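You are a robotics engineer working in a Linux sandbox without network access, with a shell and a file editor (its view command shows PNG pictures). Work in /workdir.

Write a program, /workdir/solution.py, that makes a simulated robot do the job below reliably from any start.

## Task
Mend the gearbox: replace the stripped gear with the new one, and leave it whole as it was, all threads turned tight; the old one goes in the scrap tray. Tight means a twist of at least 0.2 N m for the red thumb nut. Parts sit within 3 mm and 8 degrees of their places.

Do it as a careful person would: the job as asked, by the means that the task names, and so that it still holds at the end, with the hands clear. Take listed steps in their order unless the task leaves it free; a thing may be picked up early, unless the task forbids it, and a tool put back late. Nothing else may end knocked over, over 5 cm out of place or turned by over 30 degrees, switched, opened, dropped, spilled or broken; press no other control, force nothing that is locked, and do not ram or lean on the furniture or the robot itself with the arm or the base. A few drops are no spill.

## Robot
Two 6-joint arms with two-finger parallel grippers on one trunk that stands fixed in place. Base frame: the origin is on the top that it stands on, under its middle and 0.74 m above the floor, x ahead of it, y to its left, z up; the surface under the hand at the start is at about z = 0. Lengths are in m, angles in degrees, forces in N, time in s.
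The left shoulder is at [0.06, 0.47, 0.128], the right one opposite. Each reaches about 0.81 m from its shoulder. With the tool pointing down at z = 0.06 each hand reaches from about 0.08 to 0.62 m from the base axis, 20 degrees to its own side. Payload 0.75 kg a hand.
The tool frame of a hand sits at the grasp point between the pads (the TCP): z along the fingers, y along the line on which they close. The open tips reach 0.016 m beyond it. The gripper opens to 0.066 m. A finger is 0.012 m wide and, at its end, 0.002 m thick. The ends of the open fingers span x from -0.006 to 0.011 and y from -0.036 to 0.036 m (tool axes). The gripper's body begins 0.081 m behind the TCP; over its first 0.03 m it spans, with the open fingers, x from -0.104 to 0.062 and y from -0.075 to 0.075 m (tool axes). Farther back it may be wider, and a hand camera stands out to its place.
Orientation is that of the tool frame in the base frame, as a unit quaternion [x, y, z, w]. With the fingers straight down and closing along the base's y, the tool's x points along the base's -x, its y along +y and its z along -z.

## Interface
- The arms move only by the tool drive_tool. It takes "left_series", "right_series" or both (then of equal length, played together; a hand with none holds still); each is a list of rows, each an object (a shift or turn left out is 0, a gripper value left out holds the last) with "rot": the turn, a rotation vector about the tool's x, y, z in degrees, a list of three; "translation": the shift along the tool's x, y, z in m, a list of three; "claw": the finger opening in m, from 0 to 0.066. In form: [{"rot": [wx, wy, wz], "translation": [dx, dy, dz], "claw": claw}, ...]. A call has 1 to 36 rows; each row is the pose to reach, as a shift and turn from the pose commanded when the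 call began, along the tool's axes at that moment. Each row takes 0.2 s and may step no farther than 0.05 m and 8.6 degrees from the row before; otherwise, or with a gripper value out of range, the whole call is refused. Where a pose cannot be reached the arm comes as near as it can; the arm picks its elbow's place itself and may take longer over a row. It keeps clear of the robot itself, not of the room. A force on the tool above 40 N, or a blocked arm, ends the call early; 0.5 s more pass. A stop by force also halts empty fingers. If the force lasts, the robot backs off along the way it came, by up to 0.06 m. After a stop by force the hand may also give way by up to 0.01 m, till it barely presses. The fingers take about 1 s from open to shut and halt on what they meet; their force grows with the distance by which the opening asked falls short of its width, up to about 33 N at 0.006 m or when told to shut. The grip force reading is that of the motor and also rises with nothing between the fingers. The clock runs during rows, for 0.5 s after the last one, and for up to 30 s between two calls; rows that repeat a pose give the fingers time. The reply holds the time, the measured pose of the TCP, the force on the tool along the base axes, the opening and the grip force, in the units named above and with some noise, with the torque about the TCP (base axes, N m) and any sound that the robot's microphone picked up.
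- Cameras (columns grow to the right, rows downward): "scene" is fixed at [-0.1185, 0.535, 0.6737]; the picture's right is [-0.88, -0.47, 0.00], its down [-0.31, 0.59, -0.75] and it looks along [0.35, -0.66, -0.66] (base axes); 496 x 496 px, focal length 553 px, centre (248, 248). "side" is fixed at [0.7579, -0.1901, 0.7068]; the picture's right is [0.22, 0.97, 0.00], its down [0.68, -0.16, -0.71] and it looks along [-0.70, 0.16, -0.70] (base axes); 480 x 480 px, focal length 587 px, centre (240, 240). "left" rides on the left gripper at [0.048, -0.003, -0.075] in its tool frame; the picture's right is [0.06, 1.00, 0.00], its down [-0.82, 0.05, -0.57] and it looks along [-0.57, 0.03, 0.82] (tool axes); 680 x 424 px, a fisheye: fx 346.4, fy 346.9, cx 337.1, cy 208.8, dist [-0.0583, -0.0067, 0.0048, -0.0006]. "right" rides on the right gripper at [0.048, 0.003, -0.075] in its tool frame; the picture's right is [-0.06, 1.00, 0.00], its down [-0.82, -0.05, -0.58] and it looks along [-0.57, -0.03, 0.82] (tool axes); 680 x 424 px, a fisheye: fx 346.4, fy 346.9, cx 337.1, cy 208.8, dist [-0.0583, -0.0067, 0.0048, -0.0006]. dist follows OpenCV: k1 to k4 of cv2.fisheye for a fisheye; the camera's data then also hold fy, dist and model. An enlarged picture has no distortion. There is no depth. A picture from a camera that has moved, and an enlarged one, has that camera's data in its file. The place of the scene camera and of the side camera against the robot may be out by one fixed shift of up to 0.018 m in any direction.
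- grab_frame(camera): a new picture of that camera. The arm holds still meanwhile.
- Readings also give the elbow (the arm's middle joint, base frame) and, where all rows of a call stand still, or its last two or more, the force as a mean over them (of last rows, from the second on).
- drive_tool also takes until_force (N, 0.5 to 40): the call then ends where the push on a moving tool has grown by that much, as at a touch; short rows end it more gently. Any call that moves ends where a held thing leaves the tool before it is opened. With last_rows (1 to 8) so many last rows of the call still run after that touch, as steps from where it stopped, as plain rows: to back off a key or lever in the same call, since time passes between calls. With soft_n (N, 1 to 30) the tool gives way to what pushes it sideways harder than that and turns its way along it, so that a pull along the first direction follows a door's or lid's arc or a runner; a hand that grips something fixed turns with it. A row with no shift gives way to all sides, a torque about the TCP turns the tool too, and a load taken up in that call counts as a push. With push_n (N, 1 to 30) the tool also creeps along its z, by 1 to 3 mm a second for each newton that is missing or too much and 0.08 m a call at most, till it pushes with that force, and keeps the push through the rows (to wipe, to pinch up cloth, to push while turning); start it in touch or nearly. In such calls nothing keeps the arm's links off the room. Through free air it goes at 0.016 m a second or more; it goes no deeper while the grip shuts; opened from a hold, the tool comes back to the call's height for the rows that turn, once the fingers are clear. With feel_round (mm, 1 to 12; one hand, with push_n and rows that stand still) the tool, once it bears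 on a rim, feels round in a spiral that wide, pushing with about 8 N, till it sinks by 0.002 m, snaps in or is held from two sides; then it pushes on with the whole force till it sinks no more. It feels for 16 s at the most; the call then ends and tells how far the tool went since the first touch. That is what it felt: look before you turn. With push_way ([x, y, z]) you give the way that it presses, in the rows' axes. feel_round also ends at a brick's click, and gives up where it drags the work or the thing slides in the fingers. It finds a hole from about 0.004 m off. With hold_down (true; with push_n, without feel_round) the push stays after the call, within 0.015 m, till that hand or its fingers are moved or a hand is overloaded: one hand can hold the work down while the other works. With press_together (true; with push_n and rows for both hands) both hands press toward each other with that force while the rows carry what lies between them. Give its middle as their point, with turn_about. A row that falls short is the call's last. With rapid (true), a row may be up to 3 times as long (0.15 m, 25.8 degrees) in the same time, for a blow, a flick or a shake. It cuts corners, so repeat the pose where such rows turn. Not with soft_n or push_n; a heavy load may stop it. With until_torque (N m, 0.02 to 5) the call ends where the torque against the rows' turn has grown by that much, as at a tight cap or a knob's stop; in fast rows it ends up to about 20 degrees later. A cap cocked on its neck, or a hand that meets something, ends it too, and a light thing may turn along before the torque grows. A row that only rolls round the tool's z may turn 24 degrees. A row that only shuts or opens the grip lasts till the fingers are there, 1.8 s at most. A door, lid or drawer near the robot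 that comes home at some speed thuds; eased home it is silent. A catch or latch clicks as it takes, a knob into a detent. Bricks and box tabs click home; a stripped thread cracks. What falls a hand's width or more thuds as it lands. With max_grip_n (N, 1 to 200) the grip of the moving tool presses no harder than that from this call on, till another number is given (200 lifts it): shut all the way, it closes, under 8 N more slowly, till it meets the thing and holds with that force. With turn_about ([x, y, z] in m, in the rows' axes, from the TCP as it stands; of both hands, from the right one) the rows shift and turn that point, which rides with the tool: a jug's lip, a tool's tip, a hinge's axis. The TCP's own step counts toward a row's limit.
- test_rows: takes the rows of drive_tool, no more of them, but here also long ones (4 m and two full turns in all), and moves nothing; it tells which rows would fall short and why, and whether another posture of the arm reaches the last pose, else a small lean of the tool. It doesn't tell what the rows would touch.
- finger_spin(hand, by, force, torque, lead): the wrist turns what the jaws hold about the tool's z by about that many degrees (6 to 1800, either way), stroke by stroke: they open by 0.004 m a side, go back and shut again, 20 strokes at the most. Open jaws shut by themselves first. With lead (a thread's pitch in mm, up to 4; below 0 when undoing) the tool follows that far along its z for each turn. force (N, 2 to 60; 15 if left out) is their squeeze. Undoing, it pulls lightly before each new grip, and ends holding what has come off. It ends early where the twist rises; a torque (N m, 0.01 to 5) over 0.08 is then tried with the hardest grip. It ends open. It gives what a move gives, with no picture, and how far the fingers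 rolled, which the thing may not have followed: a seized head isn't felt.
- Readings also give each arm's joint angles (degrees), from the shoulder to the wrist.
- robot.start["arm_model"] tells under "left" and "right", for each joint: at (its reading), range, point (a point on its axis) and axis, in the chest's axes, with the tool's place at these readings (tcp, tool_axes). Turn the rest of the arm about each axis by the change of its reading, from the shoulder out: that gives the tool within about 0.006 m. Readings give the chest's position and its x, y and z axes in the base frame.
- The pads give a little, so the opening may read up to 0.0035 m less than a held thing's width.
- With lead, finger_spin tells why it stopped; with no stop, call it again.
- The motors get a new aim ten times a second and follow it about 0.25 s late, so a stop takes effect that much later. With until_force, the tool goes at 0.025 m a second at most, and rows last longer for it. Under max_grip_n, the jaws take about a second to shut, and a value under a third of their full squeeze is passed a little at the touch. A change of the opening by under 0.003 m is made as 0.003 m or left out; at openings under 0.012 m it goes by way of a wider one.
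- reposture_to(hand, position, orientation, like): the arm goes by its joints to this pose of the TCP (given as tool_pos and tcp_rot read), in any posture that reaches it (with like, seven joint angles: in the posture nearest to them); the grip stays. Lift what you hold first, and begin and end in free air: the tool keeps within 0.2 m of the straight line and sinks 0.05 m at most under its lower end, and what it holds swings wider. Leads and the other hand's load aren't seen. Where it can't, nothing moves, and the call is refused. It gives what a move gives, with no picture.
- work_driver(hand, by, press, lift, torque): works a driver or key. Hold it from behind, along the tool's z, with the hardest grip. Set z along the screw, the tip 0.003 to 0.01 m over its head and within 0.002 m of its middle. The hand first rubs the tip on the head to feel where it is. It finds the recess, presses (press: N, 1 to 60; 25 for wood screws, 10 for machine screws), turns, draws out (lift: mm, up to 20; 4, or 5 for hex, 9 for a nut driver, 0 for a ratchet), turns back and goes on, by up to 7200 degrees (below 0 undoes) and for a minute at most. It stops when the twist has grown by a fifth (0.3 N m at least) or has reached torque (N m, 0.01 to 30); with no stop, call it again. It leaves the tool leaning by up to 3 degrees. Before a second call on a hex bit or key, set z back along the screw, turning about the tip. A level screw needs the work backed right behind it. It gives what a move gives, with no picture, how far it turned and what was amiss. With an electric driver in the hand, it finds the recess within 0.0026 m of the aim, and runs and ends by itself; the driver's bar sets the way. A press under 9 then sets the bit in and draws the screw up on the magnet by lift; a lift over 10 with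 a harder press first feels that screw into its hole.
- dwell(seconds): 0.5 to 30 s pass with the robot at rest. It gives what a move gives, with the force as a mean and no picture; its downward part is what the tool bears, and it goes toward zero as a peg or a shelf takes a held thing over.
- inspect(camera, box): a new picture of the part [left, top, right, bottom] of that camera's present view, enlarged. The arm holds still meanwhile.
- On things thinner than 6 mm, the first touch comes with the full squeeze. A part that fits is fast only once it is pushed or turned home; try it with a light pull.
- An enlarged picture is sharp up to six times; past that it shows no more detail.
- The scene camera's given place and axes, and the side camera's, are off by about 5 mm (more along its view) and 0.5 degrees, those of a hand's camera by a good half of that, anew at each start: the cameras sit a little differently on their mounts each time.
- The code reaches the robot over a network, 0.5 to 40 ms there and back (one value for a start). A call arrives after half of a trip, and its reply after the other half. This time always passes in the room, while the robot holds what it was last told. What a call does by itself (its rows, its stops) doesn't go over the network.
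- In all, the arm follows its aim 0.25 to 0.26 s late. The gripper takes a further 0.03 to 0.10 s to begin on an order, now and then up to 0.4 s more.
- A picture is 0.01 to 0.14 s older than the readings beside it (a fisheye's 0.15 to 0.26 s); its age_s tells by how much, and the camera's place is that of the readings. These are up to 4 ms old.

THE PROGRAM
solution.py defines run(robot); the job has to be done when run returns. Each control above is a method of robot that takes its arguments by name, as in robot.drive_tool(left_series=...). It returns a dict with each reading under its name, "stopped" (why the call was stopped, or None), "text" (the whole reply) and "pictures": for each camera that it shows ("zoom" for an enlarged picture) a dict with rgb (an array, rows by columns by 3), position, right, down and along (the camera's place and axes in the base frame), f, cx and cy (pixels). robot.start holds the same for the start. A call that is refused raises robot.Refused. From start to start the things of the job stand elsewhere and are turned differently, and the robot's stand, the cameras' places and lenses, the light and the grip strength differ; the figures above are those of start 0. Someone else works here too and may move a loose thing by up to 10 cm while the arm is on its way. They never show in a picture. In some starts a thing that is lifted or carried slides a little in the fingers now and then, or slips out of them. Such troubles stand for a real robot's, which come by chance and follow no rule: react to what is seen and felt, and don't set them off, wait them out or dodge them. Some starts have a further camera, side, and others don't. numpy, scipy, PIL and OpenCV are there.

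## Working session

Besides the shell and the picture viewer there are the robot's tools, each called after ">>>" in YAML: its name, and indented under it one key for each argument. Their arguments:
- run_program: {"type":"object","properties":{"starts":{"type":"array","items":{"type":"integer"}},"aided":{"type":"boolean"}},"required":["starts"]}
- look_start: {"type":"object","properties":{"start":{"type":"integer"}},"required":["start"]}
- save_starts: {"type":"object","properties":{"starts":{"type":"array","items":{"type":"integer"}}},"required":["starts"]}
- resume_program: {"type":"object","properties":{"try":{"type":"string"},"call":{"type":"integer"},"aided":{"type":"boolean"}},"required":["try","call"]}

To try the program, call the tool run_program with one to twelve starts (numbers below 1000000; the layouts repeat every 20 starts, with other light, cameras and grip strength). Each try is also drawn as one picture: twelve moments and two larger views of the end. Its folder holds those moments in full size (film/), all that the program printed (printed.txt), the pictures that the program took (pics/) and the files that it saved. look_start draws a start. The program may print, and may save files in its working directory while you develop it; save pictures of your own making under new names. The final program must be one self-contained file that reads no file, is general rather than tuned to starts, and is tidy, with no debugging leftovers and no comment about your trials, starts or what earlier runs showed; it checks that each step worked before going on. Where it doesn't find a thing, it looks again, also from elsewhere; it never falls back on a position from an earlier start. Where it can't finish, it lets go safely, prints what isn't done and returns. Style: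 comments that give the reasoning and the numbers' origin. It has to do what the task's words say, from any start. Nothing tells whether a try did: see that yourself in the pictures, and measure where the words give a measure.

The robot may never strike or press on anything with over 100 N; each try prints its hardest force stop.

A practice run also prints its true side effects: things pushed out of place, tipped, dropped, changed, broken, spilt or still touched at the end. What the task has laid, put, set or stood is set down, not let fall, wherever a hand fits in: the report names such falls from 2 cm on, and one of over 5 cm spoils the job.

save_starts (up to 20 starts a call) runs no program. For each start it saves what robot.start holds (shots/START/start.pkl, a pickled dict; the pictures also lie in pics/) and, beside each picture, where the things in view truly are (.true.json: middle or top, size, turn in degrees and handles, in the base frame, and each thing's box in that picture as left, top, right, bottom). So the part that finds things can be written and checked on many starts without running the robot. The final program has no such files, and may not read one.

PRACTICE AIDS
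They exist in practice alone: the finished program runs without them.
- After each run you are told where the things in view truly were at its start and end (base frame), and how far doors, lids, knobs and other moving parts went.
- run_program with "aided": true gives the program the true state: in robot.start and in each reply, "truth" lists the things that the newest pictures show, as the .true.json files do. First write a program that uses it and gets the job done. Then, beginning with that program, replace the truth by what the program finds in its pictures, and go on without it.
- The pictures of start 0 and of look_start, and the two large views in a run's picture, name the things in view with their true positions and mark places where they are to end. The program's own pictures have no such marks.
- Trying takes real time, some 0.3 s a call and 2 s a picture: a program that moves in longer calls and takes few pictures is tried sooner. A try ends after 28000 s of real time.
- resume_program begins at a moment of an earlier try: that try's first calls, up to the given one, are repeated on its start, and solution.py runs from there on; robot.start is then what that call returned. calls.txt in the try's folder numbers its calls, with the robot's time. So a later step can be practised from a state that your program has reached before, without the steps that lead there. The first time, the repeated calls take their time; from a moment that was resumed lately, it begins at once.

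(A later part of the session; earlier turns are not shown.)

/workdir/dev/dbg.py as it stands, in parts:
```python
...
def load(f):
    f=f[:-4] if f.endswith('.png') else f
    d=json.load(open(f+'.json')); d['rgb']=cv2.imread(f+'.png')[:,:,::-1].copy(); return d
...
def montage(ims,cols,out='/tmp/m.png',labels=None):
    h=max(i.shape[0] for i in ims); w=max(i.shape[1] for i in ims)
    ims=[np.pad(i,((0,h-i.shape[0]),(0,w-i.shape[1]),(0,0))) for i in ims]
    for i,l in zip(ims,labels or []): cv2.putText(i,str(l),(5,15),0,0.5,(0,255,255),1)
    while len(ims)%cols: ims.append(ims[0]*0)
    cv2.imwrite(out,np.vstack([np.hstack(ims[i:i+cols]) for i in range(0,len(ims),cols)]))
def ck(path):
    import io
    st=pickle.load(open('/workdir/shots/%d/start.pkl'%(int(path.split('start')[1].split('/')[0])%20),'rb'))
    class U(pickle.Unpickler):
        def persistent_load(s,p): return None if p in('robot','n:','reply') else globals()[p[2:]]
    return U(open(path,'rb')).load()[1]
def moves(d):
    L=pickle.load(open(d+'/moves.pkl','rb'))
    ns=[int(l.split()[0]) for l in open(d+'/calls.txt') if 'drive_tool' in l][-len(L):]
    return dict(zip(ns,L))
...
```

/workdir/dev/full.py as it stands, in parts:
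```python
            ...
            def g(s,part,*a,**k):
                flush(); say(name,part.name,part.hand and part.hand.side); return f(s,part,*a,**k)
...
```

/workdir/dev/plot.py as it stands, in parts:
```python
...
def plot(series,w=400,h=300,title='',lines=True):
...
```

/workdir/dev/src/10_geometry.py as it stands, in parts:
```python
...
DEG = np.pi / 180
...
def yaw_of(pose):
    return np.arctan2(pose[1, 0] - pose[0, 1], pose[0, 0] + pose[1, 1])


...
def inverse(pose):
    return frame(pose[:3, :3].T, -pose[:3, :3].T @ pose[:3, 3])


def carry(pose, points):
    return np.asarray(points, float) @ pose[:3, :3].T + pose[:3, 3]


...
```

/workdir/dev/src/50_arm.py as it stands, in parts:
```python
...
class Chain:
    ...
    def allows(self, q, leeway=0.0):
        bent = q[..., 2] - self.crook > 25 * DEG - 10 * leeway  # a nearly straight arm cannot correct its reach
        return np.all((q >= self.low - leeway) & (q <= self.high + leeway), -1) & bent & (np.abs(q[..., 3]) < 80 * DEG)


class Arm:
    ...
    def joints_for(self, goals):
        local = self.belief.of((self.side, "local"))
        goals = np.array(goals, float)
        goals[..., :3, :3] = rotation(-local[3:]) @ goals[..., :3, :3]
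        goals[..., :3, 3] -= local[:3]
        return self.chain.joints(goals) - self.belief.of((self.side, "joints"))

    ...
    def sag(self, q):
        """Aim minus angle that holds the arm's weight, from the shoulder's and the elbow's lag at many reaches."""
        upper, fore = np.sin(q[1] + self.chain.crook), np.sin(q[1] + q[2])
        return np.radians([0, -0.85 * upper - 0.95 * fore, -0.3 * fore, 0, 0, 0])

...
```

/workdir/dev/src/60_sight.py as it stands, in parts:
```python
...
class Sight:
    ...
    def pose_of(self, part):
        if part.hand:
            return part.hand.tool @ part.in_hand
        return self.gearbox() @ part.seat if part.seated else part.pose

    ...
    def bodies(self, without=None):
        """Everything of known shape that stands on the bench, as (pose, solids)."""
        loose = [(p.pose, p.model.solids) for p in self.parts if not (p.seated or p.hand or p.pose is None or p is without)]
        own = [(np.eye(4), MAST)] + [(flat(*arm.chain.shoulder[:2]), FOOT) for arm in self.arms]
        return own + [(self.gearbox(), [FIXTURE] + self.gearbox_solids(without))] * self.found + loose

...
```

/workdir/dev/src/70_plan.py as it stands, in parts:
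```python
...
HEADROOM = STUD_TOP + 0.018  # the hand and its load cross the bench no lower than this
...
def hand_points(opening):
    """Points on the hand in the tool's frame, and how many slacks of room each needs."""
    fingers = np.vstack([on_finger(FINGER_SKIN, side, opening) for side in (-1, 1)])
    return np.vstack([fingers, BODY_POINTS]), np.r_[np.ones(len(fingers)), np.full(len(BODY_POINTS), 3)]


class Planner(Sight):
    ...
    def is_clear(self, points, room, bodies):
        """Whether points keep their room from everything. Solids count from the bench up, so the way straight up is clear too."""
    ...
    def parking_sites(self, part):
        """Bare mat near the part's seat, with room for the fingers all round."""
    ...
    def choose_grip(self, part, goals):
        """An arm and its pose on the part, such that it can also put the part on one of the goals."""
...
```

```bash
cd /workdir; cat dev/dbg.py dev/mv.py dev/mont.py; grep -n -B12 -A8 TROUBLE runs/030_start28/log.txt | cut -c1-150
```

```text
import json,glob,pickle,sys,time
def _src(*names):
    import glob
    return ''.join(open(f).read() for f in sorted(glob.glob('/workdir/dev/src/*.py')) if not names or any(n in f for n in names))
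exec(_src())
np.set_printoptions(precision=4,suppress=True,linewidth=200)
def load(f):
    f=f[:-4] if f.endswith('.png') else f
    d=json.load(open(f+'.json')); d['rgb']=cv2.imread(f+'.png')[:,:,::-1].copy(); return d
def draw(view,fit,scale=2,crop=None,gamma=0.7):
    im=(255*(np.clip(view.rgb[:,:,::-1],0,255)/255)**gamma).astype('uint8'); im[view.free==0]//=2
    im=cv2.resize(im,None,fx=scale,fy=scale,interpolation=cv2.INTER_CUBIC)
    for f in (fit if isinstance(fit,list) else [fit]):
        if f is None or not hasattr(f,'debug'): continue
        for a,v,s,m in zip(*f.debug):
            if s: cv2.circle(im,tuple(((a+.5)*scale*16-8).astype(int)),16,(0,255,0) if v and abs(m)<1.0 else (0,160,255) if v else (0,0,255),-1,cv2.LINE_AA,4)
    if crop: im=im[max(0,int(crop[1]*scale)):int(crop[3]*scale),max(0,int(crop[0]*scale)):int(crop[2]*scale)]
    return np.ascontiguousarray(im)
def montage(ims,cols,out='/tmp/m.png',labels=None):
    h=max(i.shape[0] for i in ims); w=max(i.shape[1] for i in ims)
    ims=[np.pad(i,((0,h-i.shape[0]),(0,w-i.shape[1]),(0,0))) for i in ims]
    for i,l in zip(ims,labels or []): cv2.putText(i,str(l),(5,15),0,0.5,(0,255,255),1)
    while len(ims)%cols: ims.append(ims[0]*0)
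    cv2.imwrite(out,np.vstack([np.hstack(ims[i:i+cols]) for i in range(0,len(ims),cols)]))
def ck(path):
    import io
    st=pickle.load(open('/workdir/shots/%d/start.pkl'%(int(path.split('start')[1].split('/')[0])%20),'rb'))
    class U(pickle.Unpickler):
        def persistent_load(s,p): return None if p in('robot','n:','reply') else globals()[p[2:]]
    return U(open(path,'rb')).load()[1]
def moves(d):
    L=pickle.load(open(d+'/moves.pkl','rb'))
    ns=[int(l.split()[0]) for l in open(d+'/calls.txt') if 'drive_tool' in l][-len(L):]
    return dict(zip(ns,L))
def say(*a): print(*a)
def mm(v): return (np.asarray(v)*1e3).round(1)
# mv.py run first last : prints the moves (drive_tool calls) with aim/actual tool positions as read
import sys; sys.path.insert(0,'/workdir/dev')
exec(open('/workdir/dev/dbg.py').read())
import re
d=glob.glob('/workdir/runs/'+sys.argv[1]+'*')[0] if '_' not in sys.argv[1] else '/workdir/runs/'+sys.argv[1]; a,b=int(sys.argv[2]),int(sys.argv[3])
S=int(re.search(r'start(\d+)',d).group(1))%20
st=pickle.load(open(f'/workdir/shots/{S}/start.pkl','rb')); C={s:Chain(st,s) for s in('left','right')}
L=pickle.load(open(d+'/moves.pkl','rb'))
ns=[int(l.split()[0]) for l in open(d+'/calls.txt') if 'drive_tool' in l][-len(L):]
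np.set_printoptions(precision=1,suppress=True,linewidth=220)
for n,(side,path,q,f,t,w,stop,*_) in zip(ns,L):
    if a<=n<=b:
        P=C[side].pose(q); A=C[side].pose(path[-1]); A0=C[side].pose(path[-1]-Arm.sag(type('a',(),{'chain':C[side]}),q))
        print(n,side[0],len(path)-1,'at',P[:3,3]*1e3,'aim-sag',(A0[:3,3]-P[:3,3])*1e3,'lag',(path[-1]-q)/DEG,'F',f,'T',np.round(t*100).astype(int),'w%.1f'%(w*1e3),'y%.0f l%.0f'%(np.degrees(np.arctan2(-P[0,1],P[1,1])),np.degrees(np.arccos(-P[2,2]))),(stop or '')[:30])
import cv2,sys,numpy as np
# usage: mont.py cols width files...
cols=int(sys.argv[1]); w=int(sys.argv[2]); fs=sys.argv[3:]
ims=[]
for f in fs:
    i=cv2.imread(f); i=cv2.resize(i,(w,int(round(w*i.shape[0]/i.shape[1]))),interpolation=cv2.INTER_AREA)
    cv2.putText(i,f.split('/')[-1][:-4],(5,15),0,0.5,(0,255,255),1); ims.append(i)
h=max(i.shape[0] for i in ims)
ims=[np.pad(i,((0,h-i.shape[0]),(0,0),(0,0))) for i in ims]
while len(ims)%cols: ims.append(ims[0]*0)
cv2.imwrite('/tmp/m.png',np.vstack([np.hstack(ims[i:i+cols]) for i in range(0,len(ims),cols)]))
86-[279 750]    part new gear 0.96 [-0.3  4.8 -0.4] z -0.4
87-     v279 right [(0.93, 137), (0.96, 95)]
88-[282 755] put_on new gear right
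89-[286 762]    load new gear 0.91 [-0.1 -0.1  0.3] tilt 0.3 w 19.5
90-[289 768]    caught -9.4 [0.8 1.4 3.7] True
91-[292 774]    lowered -0.6 [2.7 1.5 9.7]
92-     v286 right [(0.91, 125), (0.88, 165)]
93-[296 779]    part new gear 0.82 [0.8 0.2 0.8] z 20.8
94-     v296 right [(0.91, 139), (0.82, 56)]
95-[296 779] CK 08 call 296 t 779.1
96-[296 779] take middle gear None
97-[300 788]    part middle gear 0.07 [-11.9   2.1   0.1] z 0.2
98:[300 788] TROUBLE the middle gear is not where it was
99-     v300 right [(1.0, 26), (1.0, 26), (0.07, 11)]
100-[300 788] search middle gear None
101-     v304 right [(0.92, 274)]
102-[304 794] take middle gear None
103-[307 798]    part middle gear 0.98 [-2.2  0.6  0. ] z 0.0
104-     v307 right [(0.0, 0), (0.0, 0), (0.98, 120)]
105-[310 803] put_on middle gear right
106-[314 810]    load middle gear 0.94 [-0.  -0.5  0.1] tilt 0.2 w 19.8
107-[316 814]    caught -10.9 [0.7 1.3 3.1] True
108-[319 820]    lowered -0.7 [ 0.9 -5.5 16.3]
109-     v314 right [(0.94, 103), (0.98, 157)]
110-[323 824]    part middle gear 0.8 [ 0.1  0.7 -1. ] z 30.0
111-     v323 right [(0.97, 237), (0.8, 106)]
112-[323 824] CK 09 call 323 t 824.5
113-[323 824] take output gear None
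114-[327 832]    part output gear 0.97 [-1.3 -0.1 -0.3] z -0.2
115-     v327 right [(0.0, 0), (0.0, 0), (0.97, 153)]
116-[332 839] put_on output gear right
117:[333 841] TROUBLE the output gear slipped out of the fingers
118-[333 841] search output gear None
119-     v338 right [(1.0, 56)]
120-[338 847] take output gear None
121-[341 852]    part output gear 0.97 [ 1.7 -0.9 -0.3] z -0.3
122-     v341 right [(0.0, 0), (0.0, 0), (0.97, 150)]
123-[344 856] put_on output gear right
124-[348 865]    load output gear 0.92 [ 0.4 -0.4  0.1] tilt 0.9 w 19.0
125-[350 869]    caught -10.6 [-0.2  0.1  2.3] True
--
156-[407 982]    twist 315.0 0.01 26.2 [-0.4  0.1 -3.2]
157-[409 991]    twist 420.0 0.0 26.0 [-0.1  0.3 -3.4]
158-[411 999]    twist 525.0 0.05 26.0 [ 0.1 -0.3 -3.7]
159-[413 1008]    twist 630.0 -0.01 26.2 [-0.   0.1 -3.6]
160-[415 1016]    twist 735.0 -0.02 26.0 [ 0.5  0.2 -4.2]
161-[417 1024]    twist 840.0 0.03 26.0 [ 0.1 -0.1 -3.5]
162-[419 1033]    twist 945.0 0.0 26.2 [ 0.4 -0.2 -3.8]
163-[421 1041]    twist 1050.0 0.02 26.0 [-0.2  0.4 -4.4]
164-[423 1050]    twist 1155.0 0.01 26.0 [ 0.2  0.  -4. ]
165-[425 1058]    twist 1260.0 0.09 26.2 [ 1.1 -0.5 -4. ]
166-[427 1066]    twist 1365.0 0.0 26.2 [ 0.4  0.1 -4.4]
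167-[429 1075]    twist 1470.0 0.05 26.0 [ 0.9 -0.5 -4.7]
168:[433 1086] TROUBLE the fingers came off the nut
169-     v399 left [(0.98, 310), (0.78, 77)]
170-[433 1086] straddle first nut None
171-[437 1092]    part first nut 0.79 [-0.  -0.   2.4] z 76.4
172-[442 1101]    twist 22.5 -0.02 26.2 [-0.3 -0.4 -2.2]
173-[443 1102]    twist 45.0 -0.01 26.2 [-0.3 -0.2 -2.5]
174-[444 1104]    twist 67.5 -0.02 26.2 [-0.4  0.2 -2.5]
175-[445 1105]    twist 90.0 0.01 26.2 [-0.4  0.5 -2.7]
176-[446 1106]    twist 105.0 0.02 26.2 [-0.2  0.7 -2.8]
```

```bash
cd /workdir; python3 dev/mont.py 2 680 runs/030_start21/v212.jpg runs/030_start21/v216.jpg runs/030_start21/v220.jpg runs/030_start21/v223.jpg
```

```text
(no output)
```

View /tmp/m.png

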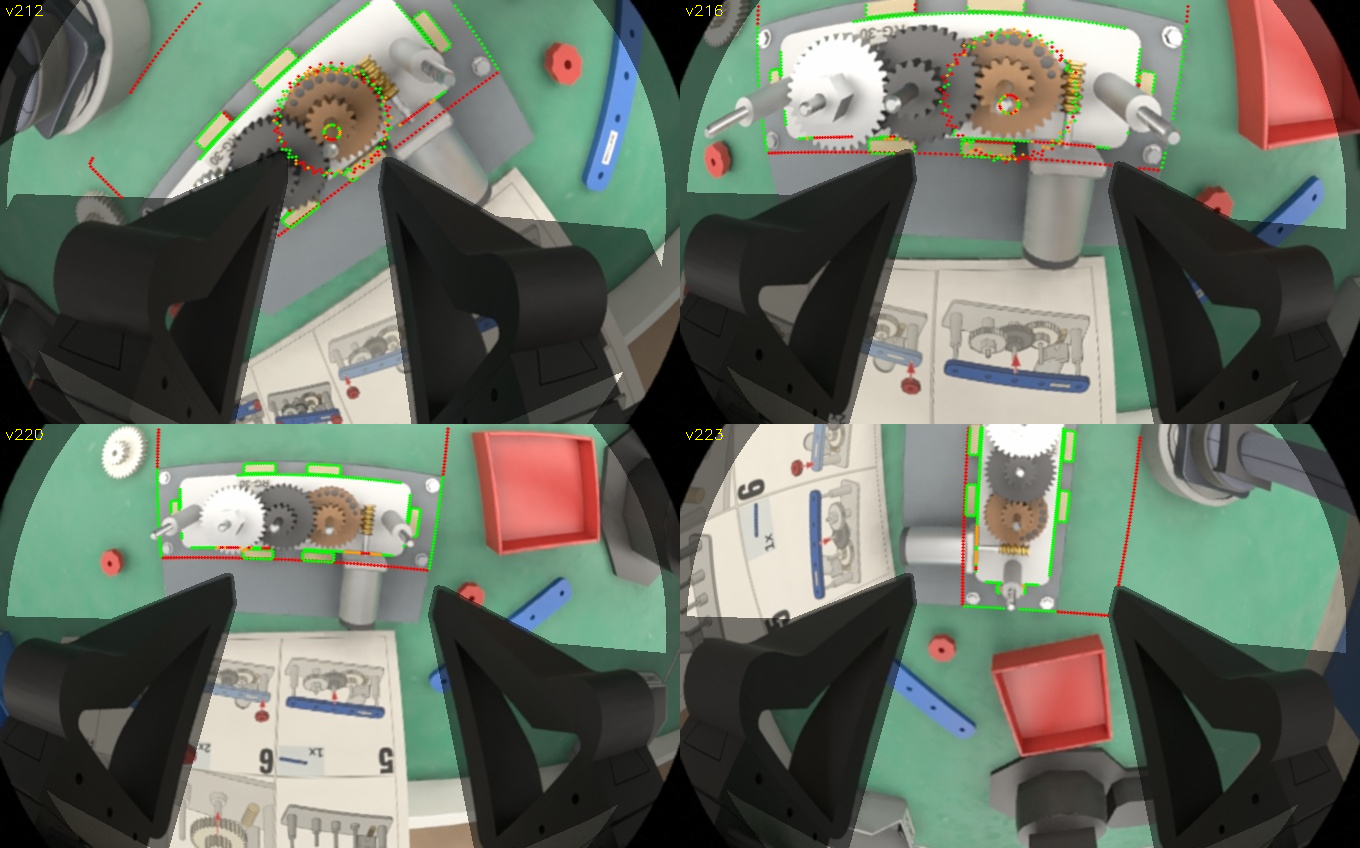

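```bash
cd /workdir; cat > /tmp/a.py <<'E'
exec(open('/workdir/dev/dbg.py').read())
M=ck('runs/030_start27/ck_end.pkl')
p=M.bridge; arm=p.hand
print(arm.side, np.degrees(arm.q), inverse(p.in_hand))
sites,costs=M.parking_sites(p); print(len(sites))
grip=inverse(p.in_hand); tools=sites@grip; q=arm.joints_for(tools); u=arm.chain.allows(q); print(u.sum())
for k in np.flatnonzero(u)[np.argsort(costs[u])][:30]:
    pts,sh=hand_points(0.042)
    above=tools[k].copy(); above[2,3]+=HEADROOM
    P=carry(tools[k],pts)
    print(sites[k][:2,3],round(yaw_of(sites[k])/DEG),round(costs[k],1),arm.chain.allows(arm.joints_for(above)),[M.is_clear(P,0.0015*sh,[b]) for b in M.bodies(p)],M.is_clear(P,0.0015*sh,[]),P[:,2].min())
M0=ck('runs/030_start27/ck_03.pkl')
a,t=M0.choose_grip(M0.bridge,M0.parking_sites(M0.bridge)); print(a.side,inverse(M0.pose_of(M0.bridge))@t)
E
python3 /tmp/a.py; cp runs/030_start27/map.png /tmp/m.png
```

```text
right [ 74.6937  10.1986 100.0933   8.1975  60.5542 165.2455] [[ 0.0139  0.9986 -0.0503  0.0011]
 [ 0.9847 -0.0049  0.1744 -0.0051]
 [ 0.1739 -0.0519 -0.9834  0.0165]
 [ 0.      0.      0.      1.    ]]
2276
395
[ 0.24 -0.32] 0 3.0 True [False, False, False, False, False, False, False, False] False -0.00021963516378440892
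[ 0.24 -0.32] 15 3.1 True [False, False, False, False, False, False, False, False] False -0.00021963516378440892
[ 0.26 -0.34] 15 3.2 True [False, False, False, False, False, False, False, False] False -0.00021963516378440892
[ 0.26 -0.32] 15 3.2 True [False, False, False, False, False, False, False, False] False -0.00021963516378440892
[ 0.26 -0.34] 30 3.3 True [False, False, False, False, False, False, False, False] False -0.00021963516378440892
[ 0.22 -0.32] 0 3.4 True [False, False, False, False, False, False, False, False] False -0.00021963516378440892
[ 0.24 -0.34] 0 3.5 True [False, False, False, False, False, False, False, False] False -0.00021963516378440892
[ 0.26 -0.34] 45 3.6 True [False, False, False, False, False, False, False, False] False -0.00021963516378440892
[ 0.24 -0.34] 15 3.6 True [False, False, False, False, False, False, False, False] False -0.00021963516378440892
[ 0.26 -0.36] 15 3.7 True [False, False, False, False, False, False, False, False] False -0.00021963516378440892
[ 0.24 -0.3 ] 30 3.7 True [False, False, False, False, False, False, False, False] False -0.00021963516378440892
[ 0.28 -0.38] 30 3.7 True [False, False, False, False, False, False, False, False] False -0.00021963516378440892
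[ 0.28 -0.36] 45 3.8 True [False, False, False, False, False, False, False, False] False -0.00021963516378440892
[ 0.26 -0.36] 30 3.8 True [False, False, False, False, False, False, False, False] False -0.00021963516378440892
[ 0.28 -0.38] 45 3.8 True [False, False, False, False, False, False, False, False] False -0.00021963516378440892
[ 0.26 -0.32] 30 3.9 True [False, False, False, False, False, False, False, False] False -0.00021963516378440892
[ 0.26 -0.36] 45 3.9 True [False, False, False, False, False, False, False, False] False -0.00021963516378440892
[ 0.24 -0.32] -165 3.9 True [False, False, False, False, False, False, False, False] False -0.00021963516378440892
[ 0.26 -0.34] -150 3.9 True [False, False, False, False, False, False, False, False] False -0.00021963516378440892
[ 0.28 -0.38] 60 3.9 True [False, False, False, False, False, False, False, False] False -0.00021963516378440892
[ 0.26 -0.36] 60 3.9 True [False, False, False, False, False, False, False, False] False -0.00021963516378440892
[ 0.24 -0.32] -180 3.9 True [False, False, False, False, False, False, False, False] False -0.00021963516378440892
[ 0.26 -0.34] -165 4.0 True [False, False, False, False, False, False, False, False] False -0.00021963516378440892
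[ 0.26 -0.32] -165 4.0 True [False, False, False, False, False, False, False, False] False -0.00021963516378440892
[ 0.3 -0.4] 45 4.0 True [False, False, False, False, False, False, False, False] False -0.00021963516378440892
[ 0.26 -0.34] 0 4.0 True [False, False, False, False, False, False, False, False] False -0.00021963516378440892
[ 0.26 -0.32] 0 4.1 True [False, False, False, False, False, False, False, False] False -0.00021963516378440892
[ 0.3  -0.38] 45 4.1 True [False, False, False, False, False, False, False, False] False -0.00021963516378440892
[ 0.24 -0.36] 0 4.1 True [False, False, False, False, False, False, False, False] False -0.00021963516378440892
[ 0.26 -0.34] -135 4.1 True [False, False, False, False, False, False, False, False] False -0.00021963516378440892
right [[ 0.0091  0.9986 -0.0515  0.0009]
 [ 0.9848  0.      0.1736 -0.0059]
 [ 0.1734 -0.0523 -0.9835  0.0169]
 [ 0.      0.      0.      1.    ]]
```

```bash
cd /workdir; grep -n -B6 -A3 TROUBLE runs/030_start23/log.txt runs/030_start24/log.txt | cut -c16-150; python3 dev/mv.py 030_start23 40 80 | cut -c1-200 | awk 'NR<14 || NR>24'
```

```text
3/log.txt-12-     v040 right [(1.0, 124), (0.92, 264)]
3/log.txt-13-[40 68] CK 01 call 40 t 68.0
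3/log.txt-14-[40 68] straddle first nut None
3/log.txt-15-[44 89]    part first nut 0.76 [-0.3  0.4  0. ] z 74.0
3/log.txt-16-     v044 left [(0.93, 264), (0.76, 81)]
3/log.txt-17-[80 188]    part first nut 0.64 [-1.4 -1.3  2.9] z 76.9
3/log.txt:18:[80 188] TROUBLE the first nut has not come up its thread
3/log.txt-19-     v080 left [(0.92, 255), (0.64, 69)]
3/log.txt-20-[80 188] straddle first nut None
3/log.txt-21-[83 195]    part first nut 0.74 [-0.4 -0.2  6.1] z 80.1

3/log.txt-31-     v131 left [(0.65, 55), (0.85, 269)]
3/log.txt-32-[139 325]    part first nut 0.75 [-1.3  1.6 -0.9] z -0.9
3/log.txt-33-     v139 left [(0.83, 225), (0.75, 79)]
3/log.txt-34-[139 325] CK 02 call 139 t 324.6
3/log.txt-35-[139 325] straddle second nut None
3/log.txt-36-[144 340]    part second nut 0.7 [-0.1 -0.  -0.8] z 73.2
3/log.txt:37:[173 420] TROUBLE the fingers came off the nut
3/log.txt-38-     v144 right [(0.99, 215), (0.7, 76)]
3/log.txt-39-[173 420] straddle second nut None
3/log.txt-40-[176 428]    part second nut 0.73 [0.5 0.8 3.6] z 77.6
3/log.txt:41:[183 443] TROUBLE the fingers came off the nut
3/log.txt-42-     v176 right [(0.96, 228), (0.73, 78)]
3/log.txt-43-[183 443] straddle second nut None
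3/log.txt-44-[186 450]    part second nut 0.76 [0.3 0.7 4.4] z 78.4

4/log.txt-166-     v370 left [(0.97, 257), (0.75, 80)]
4/log.txt-167-[413 820]    part first nut 0.77 [0.3 0.4 0.8] z 74.8
4/log.txt-168-     v413 left [(0.97, 258), (0.77, 83)]
4/log.txt-169-[413 820] CK 12 call 413 t 819.8
4/log.txt-170-[413 820] take second nut None
4/log.txt-171-[417 831]    part second nut 0.8 [-0.1  0.4 -0.6] z -0.8
4/log.txt:172:[421 837] TROUBLE the fingers do not get down round the second nut
4/log.txt-173-     v417 right [(0.84, 260), (0.8, 86)]
4/log.txt-174-[421 837] take second nut None
4/log.txt-175-[425 843]    part second nut 0.73 [ 0.1 -0.3  0.5] z -0.3
41 r 21 at [ 252.2 -430.9  261. ] aim-sag [-2.6 -0.6 -0.2] lag [-0.  -1.  -0.  -0.1  0.3  0.1] F [6.9 1.4 3.3] T [ -6 -29  -7] w65.9 y1 l4 
42 l 20 at [248.6 136.3 123.5] aim-sag [-0.2 -1.2 -6.6] lag [ 0.1 -0.  -0.5  0.1  0.  -0.1] F [-1.8  2.2  3. ] T [21 16  4] w37.8 y-61 l1 
45 l 3 at [250.8 134.5 116.9] aim-sag [-0.2  1.  -8.8] lag [-0.1  0.  -0.1  0.  -0.  -0. ] F [ 0.6 -1.9  3.1] T [23  9  2] w37.8 y-61 l1 
46 l 8 at [251.2 134.2  95.3] aim-sag [-1.   2.  -7.5] lag [-0.  -0.4  0.1  0.  -0.2 -0. ] F [ 0.7 -1.5  3.2] T [24 11  4] w37.8 y-61 l1 
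47 l 3 at [250.8 135.   94.7] aim-sag [-1.6  0.   4.9] lag [ 0.2 -2.2  0.2  0.  -0.3 -0. ] F [ 4.8 -7.6 -0.9] T [6 6 0] w37.8 y-61 l1 
48 l 6 at [249.6 134.5  95.7] aim-sag [-0.7  0.5  4.5] lag [ 0.  -2.2  0.2  0.  -0.3 -0.4] F [ 5.6 -9.2 -0.4] T [27  7  1] w37.8 y-151 l1 
49 l 12 at [250.4 135.3  96.4] aim-sag [-0.8 -1.5 -0.4] lag [ 0.2 -1.  -0.4  0.1 -0.   0.7] F [ 0.3 -0.7  0.6] T [-21   6  -2] w26.1 y29 l1 
50 l 12 at [249.5 135.   95.4] aim-sag [-1.   0.2 -1.5] lag [ 0.1 -1.1 -0.1  0.  -0.1 -0.7] F [ 0.9 -2.2  0.9] T [7 8 2] w38.2 y-151 l1 
51 l 12 at [250.4 135.1  95.8] aim-sag [-1.  -0.9 -0.1] lag [ 0.1 -1.1 -0.4  0.1  0.1  0.9] F [ 1.5  1.6 -0.7] T [-34  -1  -3] w26.1 y29 l1 
52 l 12 at [250.3 132.3  98.2] aim-sag [ 0.8 -1.5  0.9] lag [-0.1 -1.1 -0.6  0.1 -0.  -0.7] F [-1.2  3.  -2.1] T [6 8 7] w38.2 y-151 l0 
53 l 12 at [251.6 134.9  98.9] aim-sag [-1.3 -3.4 -0.4] lag [ 0.4 -1.1 -0.4  0.1 -0.5  0.8] F [-0.3  4.1  0.5] T [-8  9 -3] w26.1 y29 l1 
54 l 12 at [248.9 135.2  94.8] aim-sag [-1.1  0.3 -7.2] lag [ 0.1 -0.2 -0.2  0.1 -0.1 -0.9] F [-0.2  2.2  1.1] T [-19  -5   3] w38.2 y-150 l1 
55 l 12 at [251.1 135.6  95.1] aim-sag [-2.2 -1.2 -0. ] lag [ 0.3 -1.1 -0.4  0.2  0.1  0.7] F [ 1.5  1.9 -0.1] T [-51 -12  -1] w26.1 y29 l1 
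67 l 12 at [251.5 135.9  95.8] aim-sag [-2.8 -1.8 -0.3] lag [ 0.4 -1.  -0.4  0.3  0.2  0.8] F [1.8 0.9 0.7] T [-49  -7  -1] w26.1 y29 l1 
68 l 12 at [250.1 132.   98.3] aim-sag [ 0.4 -1.4  0.8] lag [ 0.1 -1.1 -0.6 -0.   0.1 -0.2] F [ 1.1 -3.  -0.8] T [17  5  0] w38.2 y-151 l1 
69 l 12 at [251.8 135.2  98.8] aim-sag [-1.8 -3.9 -0.2] lag [ 0.3 -1.1 -0.4  0.4 -0.5  1.1] F [-0.8  5.9  3.8] T [-34  -9  -8] w26.1 y28 l1 
70 l 12 at [249.7 134.9  95.2] aim-sag [-1.1  1.  -7.6] lag [ 0.1 -0.2 -0.   0.  -0.2 -0.7] F [ 0.3 -0.3  1.2] T [2 6 2] w38.2 y-151 l1 
71 l 12 at [250.3 135.3  95.6] aim-sag [-0.7 -1.1 -0.1] lag [ 0.2 -1.1 -0.4  0.   0.   1. ] F [-0.1  0.5  0.9] T [-21   0  -1] w26.1 y28 l1 
72 l 12 at [251.2 133.4  97.8] aim-sag [ 0.6 -1.6  0.9] lag [-0.  -1.1 -0.6  0.1  0.  -0.8] F [-0.9  2.5 -1.6] T [18  4 -2] w38.2 y-150 l1 
73 l 12 at [251.  134.1  98.1] aim-sag [ 0.1 -1.5  0. ] lag [ 0.  -1.1 -0.4  0.1 -0.1  0.5] F [ 1.4 -0.9  1.9] T [-2  6  0] w26.1 y29 l1 
74 l 12 at [249.4 134.1  95.8] aim-sag [-0.7  1.2 -1.5] lag [ 0.1 -1.1 -0.  -0.1 -0.  -0.6] F [ 2.5 -6.2  1.2] T [19 14  1] w38.2 y-150 l1 
75 l 12 at [251.1 135.   96.1] aim-sag [-1.7 -1.7 -0.1] lag [ 0.3 -1.1 -0.4  0.1 -0.   0.4] F [ 0.5  3.5 -0.5] T [-15  -9   3] w26.1 y29 l1 
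76 l 12 at [249.9 134.6  96.5] aim-sag [ 0.2 -0.9 -0.1] lag [ 0.1 -1.  -0.5 -0.   0.  -0.6] F [-0.9  1.  -2.6] T [-12 -11  -4] w38.2 y-151 l1 
77 l 2 at [249.9 134.5  96.7] aim-sag [-0.  -0.7  0.2] lag [ 0.  -1.1 -0.4  0.1  0.1  0.2] F [ 1.  -1.  -1.3] T [ 8  3 -3] w38.2 y-151 l1 
78 l 7 at [250.4 133.9 127.8] aim-sag [ 0.2 -1.4  7.9] lag [ 0.  -2.1 -0.6  0.1  0.   0.2] F [ 0.3 -1.8 -5.3] T [-22 -13   1] w38.2 y-151 l1 
```

```bash
cd /workdir; python3 dev/mv.py 030_start23 145 183 | cut -c1-200 | awk 'NR<8 || NR>18'; echo; python3 dev/mv.py 030_start24 414 430 | cut -c1-200; echo;  python3 dev/mv.py 030_start28 398 410 | cut -c1-200; python3 dev/mv.py 030_start28 426 433 | cut -c1-200
```

```text
145 r 3 at [249.1 -37.3 117.3] aim-sag [ 0.7 -1.1  5.1] lag [-0.1 -2.2 -0.  -0.  -0.1  0. ] F [ 5.8 11.7  1.3] T [-20  17   4] w37.8 y67 l4 
146 r 3 at [249.1 -37.3 117.3] aim-sag [ 0.8 -1.6  5.6] lag [-0.2 -2.3  0.  -0.  -0.1  0.1] F [ 4.9 10.9  1.3] T [-16  13   6] w37.8 y67 l4 
147 r 3 at [249.  -37.7 117.3] aim-sag [ 1.1 -1.7  6.1] lag [-0.2 -2.4  0.  -0.  -0.1  0.1] F [ 6.1 12.2  1.4] T [-2  9  0] w37.8 y67 l4 
148 r 7 at [249.8 -39.   97.9] aim-sag [  0.4  -1.5 -11.2] lag [-0.2 -0.1 -0.3  0.1  0.1  0.1] F [1.2 3.  4.6] T [-30  10   4] w37.8 y67 l4 
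149 r 6 at [251.6 -35.1 101.3] aim-sag [ 1.   0.4 -7.6] lag [-0.1 -0.3 -0.6  0.1 -0.   0.7] F [-4.  -8.4 -2. ] T [ 18 -12  -2] w37.8 y-23 l4 
150 r 12 at [249.9 -37.2 102.2] aim-sag [ 2.7  3.9 -0. ] lag [-0.1 -1.2 -0.6  0.1 -0.9 -0.9] F [-3.4 -9.   5.6] T [ 7 -9 -6] w26.5 y156 l4 
151 r 12 at [250.1 -38.9  98.5] aim-sag [0.5 0.  6.4] lag [-0.1 -2.2 -0.3  0.1  0.   0.4] F [ 3.7  8.1 -0.8] T [-5 -2  5] w38.2 y-23 l4 
163 r 12 at [250.  -38.6  99.3] aim-sag [ 0.1 -1.3 -3. ] lag [ 0.  -1.2 -0.1 -0.2  0.   1. ] F [2.4 5.8 1.2] T [-10  -2   1] w38.2 y-23 l5 
164 r 12 at [249.7 -38.1 100. ] aim-sag [1.3 1.4 0.1] lag [-0.  -1.2 -0.7 -0.1 -0.  -0.6] F [-4.5 -8.1  0.5] T [ 26 -15  -8] w26.5 y156 l5 
165 r 12 at [249.2 -38.6  98.4] aim-sag [-0.5 -0.1 -2.2] lag [ 0.  -1.2 -0.2  0.  -0.1  0.3] F [ 0.4 -0.8  0.2] T [-4  7  2] w38.2 y-23 l4 
166 r 12 at [249.5 -37.9  99.8] aim-sag [ 0.7  1.2 -0.4] lag [-0.  -1.2 -0.5 -0.  -0.1 -0.8] F [-1.5 -4.9  0. ] T [-2 -5 -2] w26.1 y156 l4 
167 r 12 at [251.  -39.   98.4] aim-sag [-0.1 -0.6 -2.5] lag [-0.1 -1.2 -0.2  0.1  0.   0.6] F [2.2 5.5 1.7] T [-20  13   2] w38.2 y-23 l4 
168 r 12 at [248.9 -37.4  99.3] aim-sag [3.1 0.3 0.1] lag [-0.2 -1.2 -0.6 -0.2  0.  -0.7] F [-2.6 -0.7 -0.1] T [ 43 -16  -4] w26.1 y156 l4 
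169 r 12 at [249.5 -40.7  96.7] aim-sag [ 0.6  0.8 -0.6] lag [-0.  -1.2 -0.5 -0.   0.   0.7] F [2.2 3.8 0. ] T [-9 16  0] w38.2 y-23 l5 
170 r 12 at [249.3 -38.1  97.8] aim-sag [ 1.2 -0.7 -0.2] lag [-0.2 -1.2 -0.6  0.   0.5 -1. ] F [-1.5 -1.8 -0.8] T [ 57 -20  -9] w26.1 y156 l4 
171 r 12 at [251.5 -35.  103.7] aim-sag [ 1.5  0.7 -0.6] lag [-0.1 -1.2 -0.6  0.  -0.   0.6] F [-2.  -2.3 -2. ] T [2 2 0] w38.2 y-23 l4 
172 r 2 at [251.6 -34.9 103.9] aim-sag [0.9 1.7 0.7] lag [-0.  -1.2 -0.8  0.   0.1 -0. ] F [-2.4 -5.4 -3.4] T [ 21 -11  -4] w38.2 y-23 l4 
173 r 7 at [252.5 -32.3 136. ] aim-sag [ 0.6  1.1 11.4] lag [ 0.  -2.4 -1.  -0.1  0.4  0.1] F [-0.2 -1.6 -5.3] T [ 22 -21  -6] w38.2 y-23 l5 
174 r 17 at [249.9 -38.6 129.4] aim-sag [-0.5 -0.5  5.1] lag [ 0.  -2.3  0.1  0.1 -0.3 -0.3] F [3.9 8.2 2. ] T [-22  14  -3] w38.2 y67 l4 
177 r 5 at [250.2 -38.2 117.3] aim-sag [ -0.7  -0.9 -10.9] lag [-0.  -0.6  0.5  0.1 -0.8 -0.2] F [-0.1 -0.7  2.8] T [-22  11  -3] w38.2 y67 l4 
178 r 7 at [250.3 -37.8  98.5] aim-sag [ -1.1  -1.7 -11.5] lag [-0.  -0.4  0.4  0.2 -0.5  0. ] F [1.  2.6 3.4] T [-24   9   9] w38.2 y67 l4 
179 r 6 at [250.5 -39.7  96.5] aim-sag [ 0.3 -0.2  6.1] lag [-0.  -2.3 -0.1 -0.  -0.2  0.4] F [4.7 9.7 0.2] T [-17   3   7] w38.2 y-23 l4 
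180 r 12 at [249.  -37.8  97. ] aim-sag [ 2.4 -0.2  0.4] lag [-0.2 -1.4 -0.4 -0.1 -0.  -0.8] F [-2.4 -1.2  0.5] T [ 0 -2 -2] w26.1 y156 l4 
181 r 12 at [252.1 -35.  102.8] aim-sag [1.1 1.1 9.1] lag [-0.1 -2.3 -0.7  0.1  0.2  0.7] F [-1.2 -1.5 -4.6] T [23 -7 -2] w38.2 y-23 l4 
182 r 2 at [253.  -34.5 103.1] aim-sag [0.  1.2 0.6] lag [ 0.  -1.3 -0.5  0.1  0.  -0.1] F [-0.4 -1.1 -1.3] T [-5  5 -1] w38.2 y-23 l4 
183 r 7 at [253.9 -32.3 135.3] aim-sag [ 0.2  1.7 11.3] lag [-0.  -2.4 -0.9  0.2  0.2 -0. ] F [ 0.5 -0.8 -5.7] T [28 -3  0] w38.2 y-23 l4 

414 l 17 at [264.4 442.  261.6] aim-sag [-4.5  1.9 -0.3] lag [-0.5 -1.5  0.3  0.2  0.3  0. ] F [ 7.5 -2.3  3.9] T [ -1 -18  -4] w37.8 y-1 l3 
415 r 25 at [204.2 -84.5  53.6] aim-sag [-3.3 -4.1 -9.3] lag [ 0.2 -0.6  0.7  0.1 -0.5  0.1] F [0.7 1.4 4.8] T [-22  13  -5] w37.8 y75 l3 
418 r 5 at [202.1 -86.   33.9] aim-sag [-2.4 -3.5 -9.1] lag [ 0.1 -0.4  0.4  0.1 -0.4 -0.1] F [1.  2.1 5.4] T [-25  15  -4] w37.8 y75 l3 
419 r 7 at [203.3 -87.7  17. ] aim-sag [-0.9 -3.2 -8.9] lag [-0.1 -0.2  0.1  0.3 -0.2 -0. ] F [0.1 1.3 4.3] T [-22  11  -1] w37.8 y75 l3 
420 r 3 at [202.9 -83.6  18.1] aim-sag [-0.8  2.1 -4.4] lag [ 0.1 -0.4 -0.7  0.3 -0.1 -0.1] F [-3.  -8.7  0.5] T [-4 -5  3] w37.8 y75 l2 
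421 r 3 at [203.2 -88.4  15.1] aim-sag [-1.9 -4.6 -5.6] lag [ 0.  -0.5 -0.1  0.1  0.7  0.3] F [1.1 7.  4.9] T [ -9 -15   1] w37.8 y75 l3 
422 r 7 at [203.1 -89.5 119.8] aim-sag [ 1.1  1.8 11.2] lag [-0.  -2.2 -1.2 -0.1  0.8  0.1] F [-0.8 -0.6 -6.2] T [26 -6 -2] w37.8 y75 l3 
423 r 11 at [202.3 -83.9  53.6] aim-sag [-1.6 -4.1 -9.6] lag [ 0.  -0.3  0.4  0.  -0.2 -0. ] F [0.9 1.6 4. ] T [-28   8  -2] w37.8 y52 l2 
426 r 5 at [202.4 -85.8  34.3] aim-sag [-0.9 -4.4 -9.1] lag [-0.1 -0.3  0.3  0.1 -0.2 -0.1] F [-0.1  1.7  4.2] T [-24  15  -7] w37.8 y52 l3 
427 r 7 at [201.9 -86.8  18.3] aim-sag [-0.9 -3.9 -9.7] lag [-0.1 -0.2  0.2  0.1 -0.4 -0.1] F [0.9 2.3 4.4] T [-27  10  -3] w37.8 y52 l3 
428 r 2 at [201.9 -86.9  18.1] aim-sag [-0.2 -0.8 -1.8] lag [-0.  -0.9 -0.3  0.1  0.2  0. ] F [-0.3  0.6 -0.4] T [ 5 -5  3] w26.1 y52 l3 
429 r 7 at [202.  -88.1 122.8] aim-sag [ 1.3  1.6 11.4] lag [-0.  -2.2 -1.2 -0.2  0.7  0.3] F [ 0.2 -0.2 -6.4] T [27 -7  0] w26.1 y51 l3 
430 r 8 at [304.6 -90.  121.3] aim-sag [-0.9 -0.7 -8.7] lag [ 0.1 -0.3 -0.3 -0.1  0.3  0. ] F [-2.2 -3.6  0.7] T [ 24 -15  -3] w26.1 y59 l3 

400 l 5 at [150.6  36.1 119.5] aim-sag [-0.1  1.1 -8. ] lag [-0.  -0.4 -0.2 -0.   0.1 -0.1] F [ 0.  -1.6  4. ] T [21  7 -3] w38.0 y16 l12 
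401 l 8 at [151.8  36.5  99.9] aim-sag [-1.2  1.1 -8.3] lag [ 0.1 -0.4 -0.   0.1 -0.1  0. ] F [ 0.2 -1.4  3.2] T [25  3 -9] w38.0 y16 l12 
402 l 10 at [150.   38.4  95.6] aim-sag [-1.7 -0.   7.1] lag [ 0.4 -2.3 -0.1 -0.4 -0.1  0.7] F [ 2.8 -9.1 -0.1] T [19  9  0] w38.0 y68 l11 
403 l 17 at [150.4  35.2 100.4] aim-sag [-1.5 -1.5 -5. ] lag [ 0.2 -0.2 -1.1  0.   0.7 -0.2] F [-3.1 11.3 -2.5] T [-24  -9   1] w26.0 y-37 l11 
404 l 17 at [149.7  38.5  95.1] aim-sag [-1.3 -0.1  7.5] lag [ 0.3 -2.2 -0.4 -0.4  0.4  0.6] F [  3.1 -10.2  -0.1] T [20 12 -4] w38.0 y68 l11 
405 l 17 at [150.8  35.4  96.4] aim-sag [-1.9 -1.7 -1. ] lag [ 0.3 -0.8 -1.1  0.1  0.7 -0.4] F [-2.2  8.5  0.8] T [-28  -5   9] w26.0 y-36 l11 
406 l 17 at [150.3  37.8  95.2] aim-sag [-1.9  0.6  7.4] lag [ 0.3 -2.3 -0.3 -0.3  0.4  0.5] F [  3.2 -10.5   0. ] T [23 12 -3] w38.0 y69 l11 
407 l 17 at [150.6  35.2  96.3] aim-sag [-1.7 -1.5 -0.9] lag [ 0.3 -0.8 -1.1 -0.2  0.7 -0.3] F [-2.1  9.4 -1. ] T [-40   1  10] w26.2 y-36 l12 
408 l 17 at [149.9  38.9  95.7] aim-sag [-1.5 -0.5  6.9] lag [ 0.3 -2.2 -0.2 -0.1 -0.   0.4] F [  4.1 -10.   -0.5] T [22 12 -3] w38.2 y68 l11 
409 l 17 at [150.9  35.4  96.2] aim-sag [-2.  -1.7 -0.7] lag [ 0.3 -0.8 -1.2 -0.1  0.8 -0.4] F [-3.   8.9 -2.3] T [-37  -4   9] w26.0 y-36 l11 
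410 l 17 at [151.1  38.4  94.9] aim-sag [-2.7 -0.   7.7] lag [ 0.6 -2.3 -0.3 -0.6  0.3  0.9] F [  3.3 -10.7  -0.4] T [18 13 -3] w38.0 y68 l11 
426 l 17 at [150.7  39.   94.4] aim-sag [-2.3 -0.6  8.2] lag [ 0.4 -2.3 -0.3 -0.3  0.2  0.7] F [  3.2 -10.5  -0.5] T [23 12 -2] w38.2 y68 l11 
427 l 17 at [151.4  35.2  95.1] aim-sag [-2.5 -1.5  0.3] lag [ 0.4 -0.8 -1.3 -0.2  1.  -0.2] F [-4.   9.1 -1.3] T [-41  -4   9] w26.2 y-36 l12 
428 l 17 at [151.3  39.4  94.6] aim-sag [-2.9 -1.   8. ] lag [ 0.7 -2.2 -0.5 -0.7  0.2  1.2] F [  3.9 -10.6   0.7] T [21 14 -1] w38.2 y68 l11 
429 l 17 at [151.9  34.6  94.9] aim-sag [-3.  -0.9  0.6] lag [ 0.4 -0.9 -1.1 -0.1  1.   0. ] F [-3.3  6.5 -2.1] T [-33  -5  14] w26.0 y-37 l11 
430 l 17 at [150.4  39.4  94.7] aim-sag [-2.  -1.   7.9] lag [ 0.5 -2.1 -0.6 -0.5  0.4  0.9] F [  3.1 -10.9  -0.4] T [21 10 -5] w38.0 y68 l11 
431 l 17 at [151.7  34.9  94.2] aim-sag [-2.8 -1.2  1.2] lag [ 0.4 -0.8 -1.4 -0.1  1.3 -0.2] F [-2.2  7.3 -2.8] T [-49  -6  13] w26.0 y-36 l11 
432 l 2 at [151.5  34.6  93.7] aim-sag [-1.2 -0.3  0.8] lag [ 0.2 -1.3 -0.7 -0.1  0.5  0.4] F [ 1.5 -8.5  2.8] T [24  3 -1] w38.0 y-36 l11 
433 l 7 at [151.   35.8 118.9] aim-sag [-0.7 -2.5 13.3] lag [ 0.2 -2.5 -1.3 -0.1  0.6  0.5] F [-0.1  0.2 -4.5] T [-29  -2   4] w38.0 y-36 l12 
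```

```bash
cd /workdir; cat > /tmp/a.py <<'E'
exec(open('/workdir/dev/dbg.py').read())
import matplotlib
E
python3 /tmp/a.py; cat dev/plot.py | head -30
```

```text
import cv2,numpy as np
def plot(series,w=400,h=300,title='',lines=True):
    im=np.full((h,w,3),255,'uint8'); A=np.vstack([np.c_[x,y] for x,y in series]); lo=A.min(0); hi=A.max(0); sp=np.maximum(hi-lo,1e-9)
    f=lambda x,y:(int(35+(x-lo[0])/sp[0]*(w-45)),int(h-20-(y-lo[1])/sp[1]*(h-40)))
    cv2.line(im,f(lo[0],0),f(hi[0],0),(200,200,200))
    for (x,y),c in zip(series,[(255,0,0),(0,0,255),(0,160,0),(160,0,160),(0,160,160),(0,0,0)]*5):
        P=[f(a,b) for a,b in zip(x,y)]
        for p in P: cv2.circle(im,p,2,c,-1)
        if lines:
            for p,q in zip(P,P[1:]): cv2.line(im,p,q,c,1)
    for t,p in ((f'{hi[1]:.2f}',(0,20)),(f'{lo[1]:.2f}',(0,h-20)),(f'{lo[0]:.2f}',(30,h-5)),(f'{hi[0]:.2f}',(w-45,h-5)),(title,(100,12))): cv2.putText(im,t,p,0,.4,(0,0,0))
    return imTraceback (most recent call last):
  File "/tmp/a.py", line 2, in <module>
    import matplotlib
ModuleNotFoundError: No module named 'matplotlib'
```

```bash
cd /workdir; cat > /tmp/a.py <<'E'
exec(open('/workdir/dev/dbg.py').read()); exec(open('/workdir/dev/plot.py').read())
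ims=[]
for S in (22,23,24,28):
    d=f'runs/030_start{S}'; L=pickle.load(open(d+'/moves.pkl','rb')); M=ck(d+'/ck_13.pkl')
    for side in ('right',):
        arm=[a for a in M.arms if a.side==side][0]; prev=None; A={k:[] for k in 'abc'}
        for s,path,q,f,t,w,stop in L:
            if s!=side: continue
            if prev is not None:
                rest=len(path)>2 and np.array_equal(path[-1],path[-3])
                dq=(q-prev)/DEG; lag=(path[-1]-q-arm.sag(q))/DEG
                if w>0.03: A['a' if len(path)==4 and rest else 'b' if rest else 'c'].append((dq,lag))
            prev=q
        print(S,side,np.degrees(arm.slip))
        for j in (0,1,2,4):
            ims.append(plot([(np.clip([x[0][j] for x in A[k]],-3,3),[x[1][j] for x in A[k]]) for k in 'bca'],340,230,f'{S} j{j}',False))
montage(ims,4)
E
python3 /tmp/a.py
```

```text
22 right [[-0.0842 -0.7168 -0.1979 -0.0001 -0.1529 -0.0027]
 [ 0.1653  0.9503  0.3374  0.1629 -0.0529  0.1814]]
23 right [[-0.1532 -0.4589 -0.628  -0.0119 -0.22   -0.0536]
 [ 0.0998  1.1911  0.282   0.1325  0.2953  0.2902]]
24 right [[-0.0381 -0.4523 -0.61   -0.1349 -0.0774 -0.0436]
 [ 0.1889  1.1689  0.1899  0.1375  0.5573  0.2563]]
28 right [[-0.0614 -0.6973 -0.5313 -0.1409 -0.2495  0.0268]
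 [ 0.1584  0.8932  0.3885  0.0353  0.1362  0.3164]]
```

View /tmp/m.png

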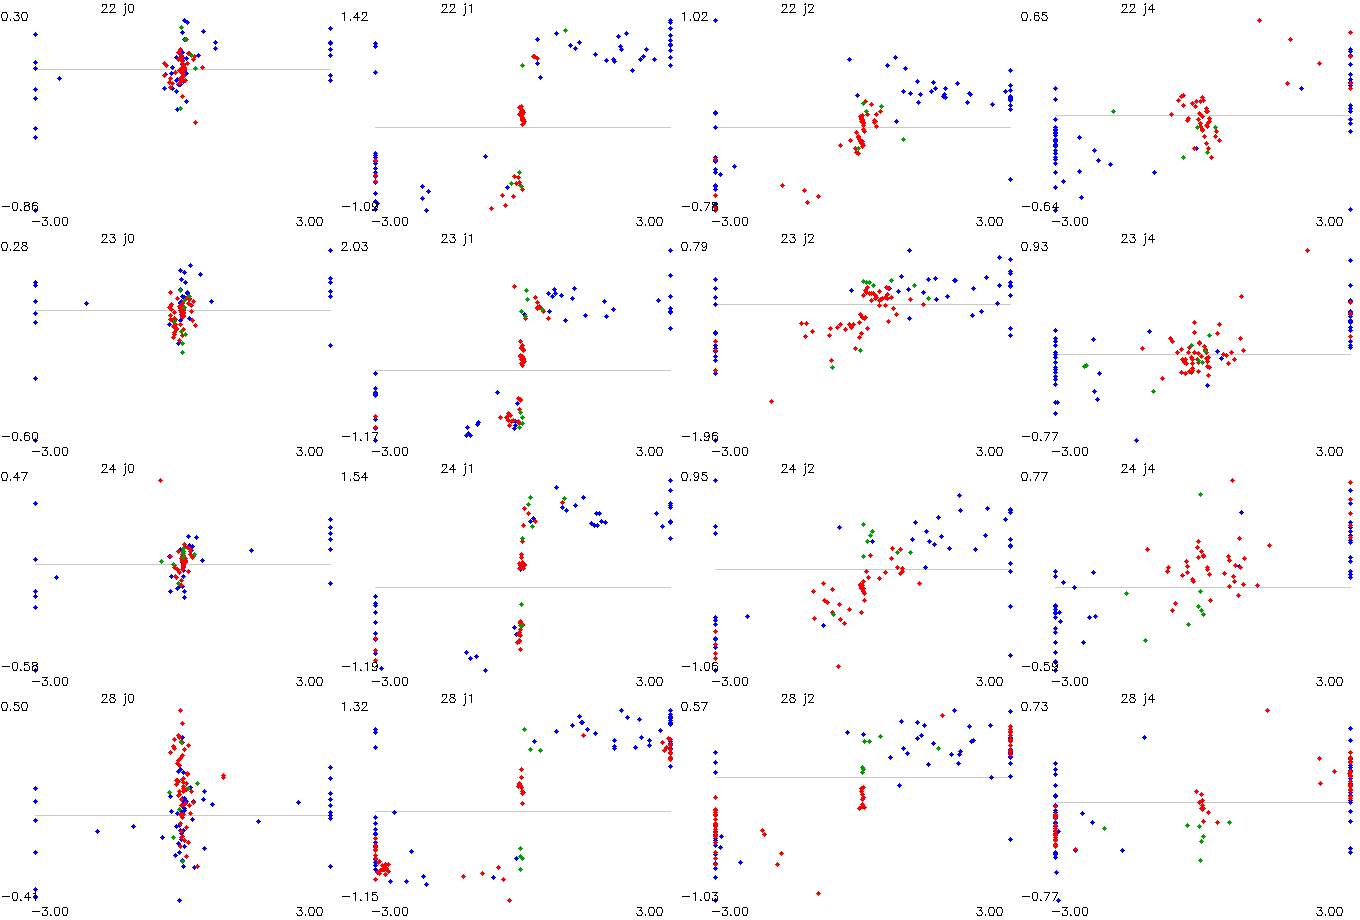

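```bash
cd /workdir; cat > /tmp/a.py <<'E'
exec(open('/workdir/dev/dbg.py').read()); exec(open('/workdir/dev/plot.py').read())
ims=[]
for S in (22,23,24,28):
    d=f'runs/030_start{S}'; L=pickle.load(open(d+'/moves.pkl','rb')); M=ck(d+'/ck_13.pkl')
    for side in ('right',):
        arm=[a for a in M.arms if a.side==side][0]; prev=None; R=[]
        for n,(s,path,q,f,t,w,stop) in enumerate(L):
            if s!=side: continue
            if prev is not None:
                rest=len(path)>4 and np.array_equal(path[-1],path[-3])
                if rest and w>0.03:
                    lag=(path[-1]-q-arm.sag(q))/DEG; last=(path[-3]-path[-4])/DEG
                    R.append(np.r_[n,lag[2],last[2],q[2]/DEG,np.sin(q[1]+q[2]),lag[1],last[1],q[1]/DEG])
            prev=q
        R=np.array(R)
        G=[R[R[:,2]>0.15],R[R[:,2]<-0.15]]
        ims.append(plot([(g[:,0],g[:,1]) for g in G],340,230,f'{S} elbow lag v time',False))
        ims.append(plot([(g[:,2],g[:,1]) for g in G],340,230,f'{S} v last step',False))
        ims.append(plot([(g[:,3],g[:,1]) for g in G],340,230,f'{S} v q2',False))
        ims.append(plot([(g[:,4],g[:,1]) for g in G],340,230,f'{S} v sin fore',False))
montage(ims,4)
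E
python3 /tmp/a.py
```

```text
(no output)
```

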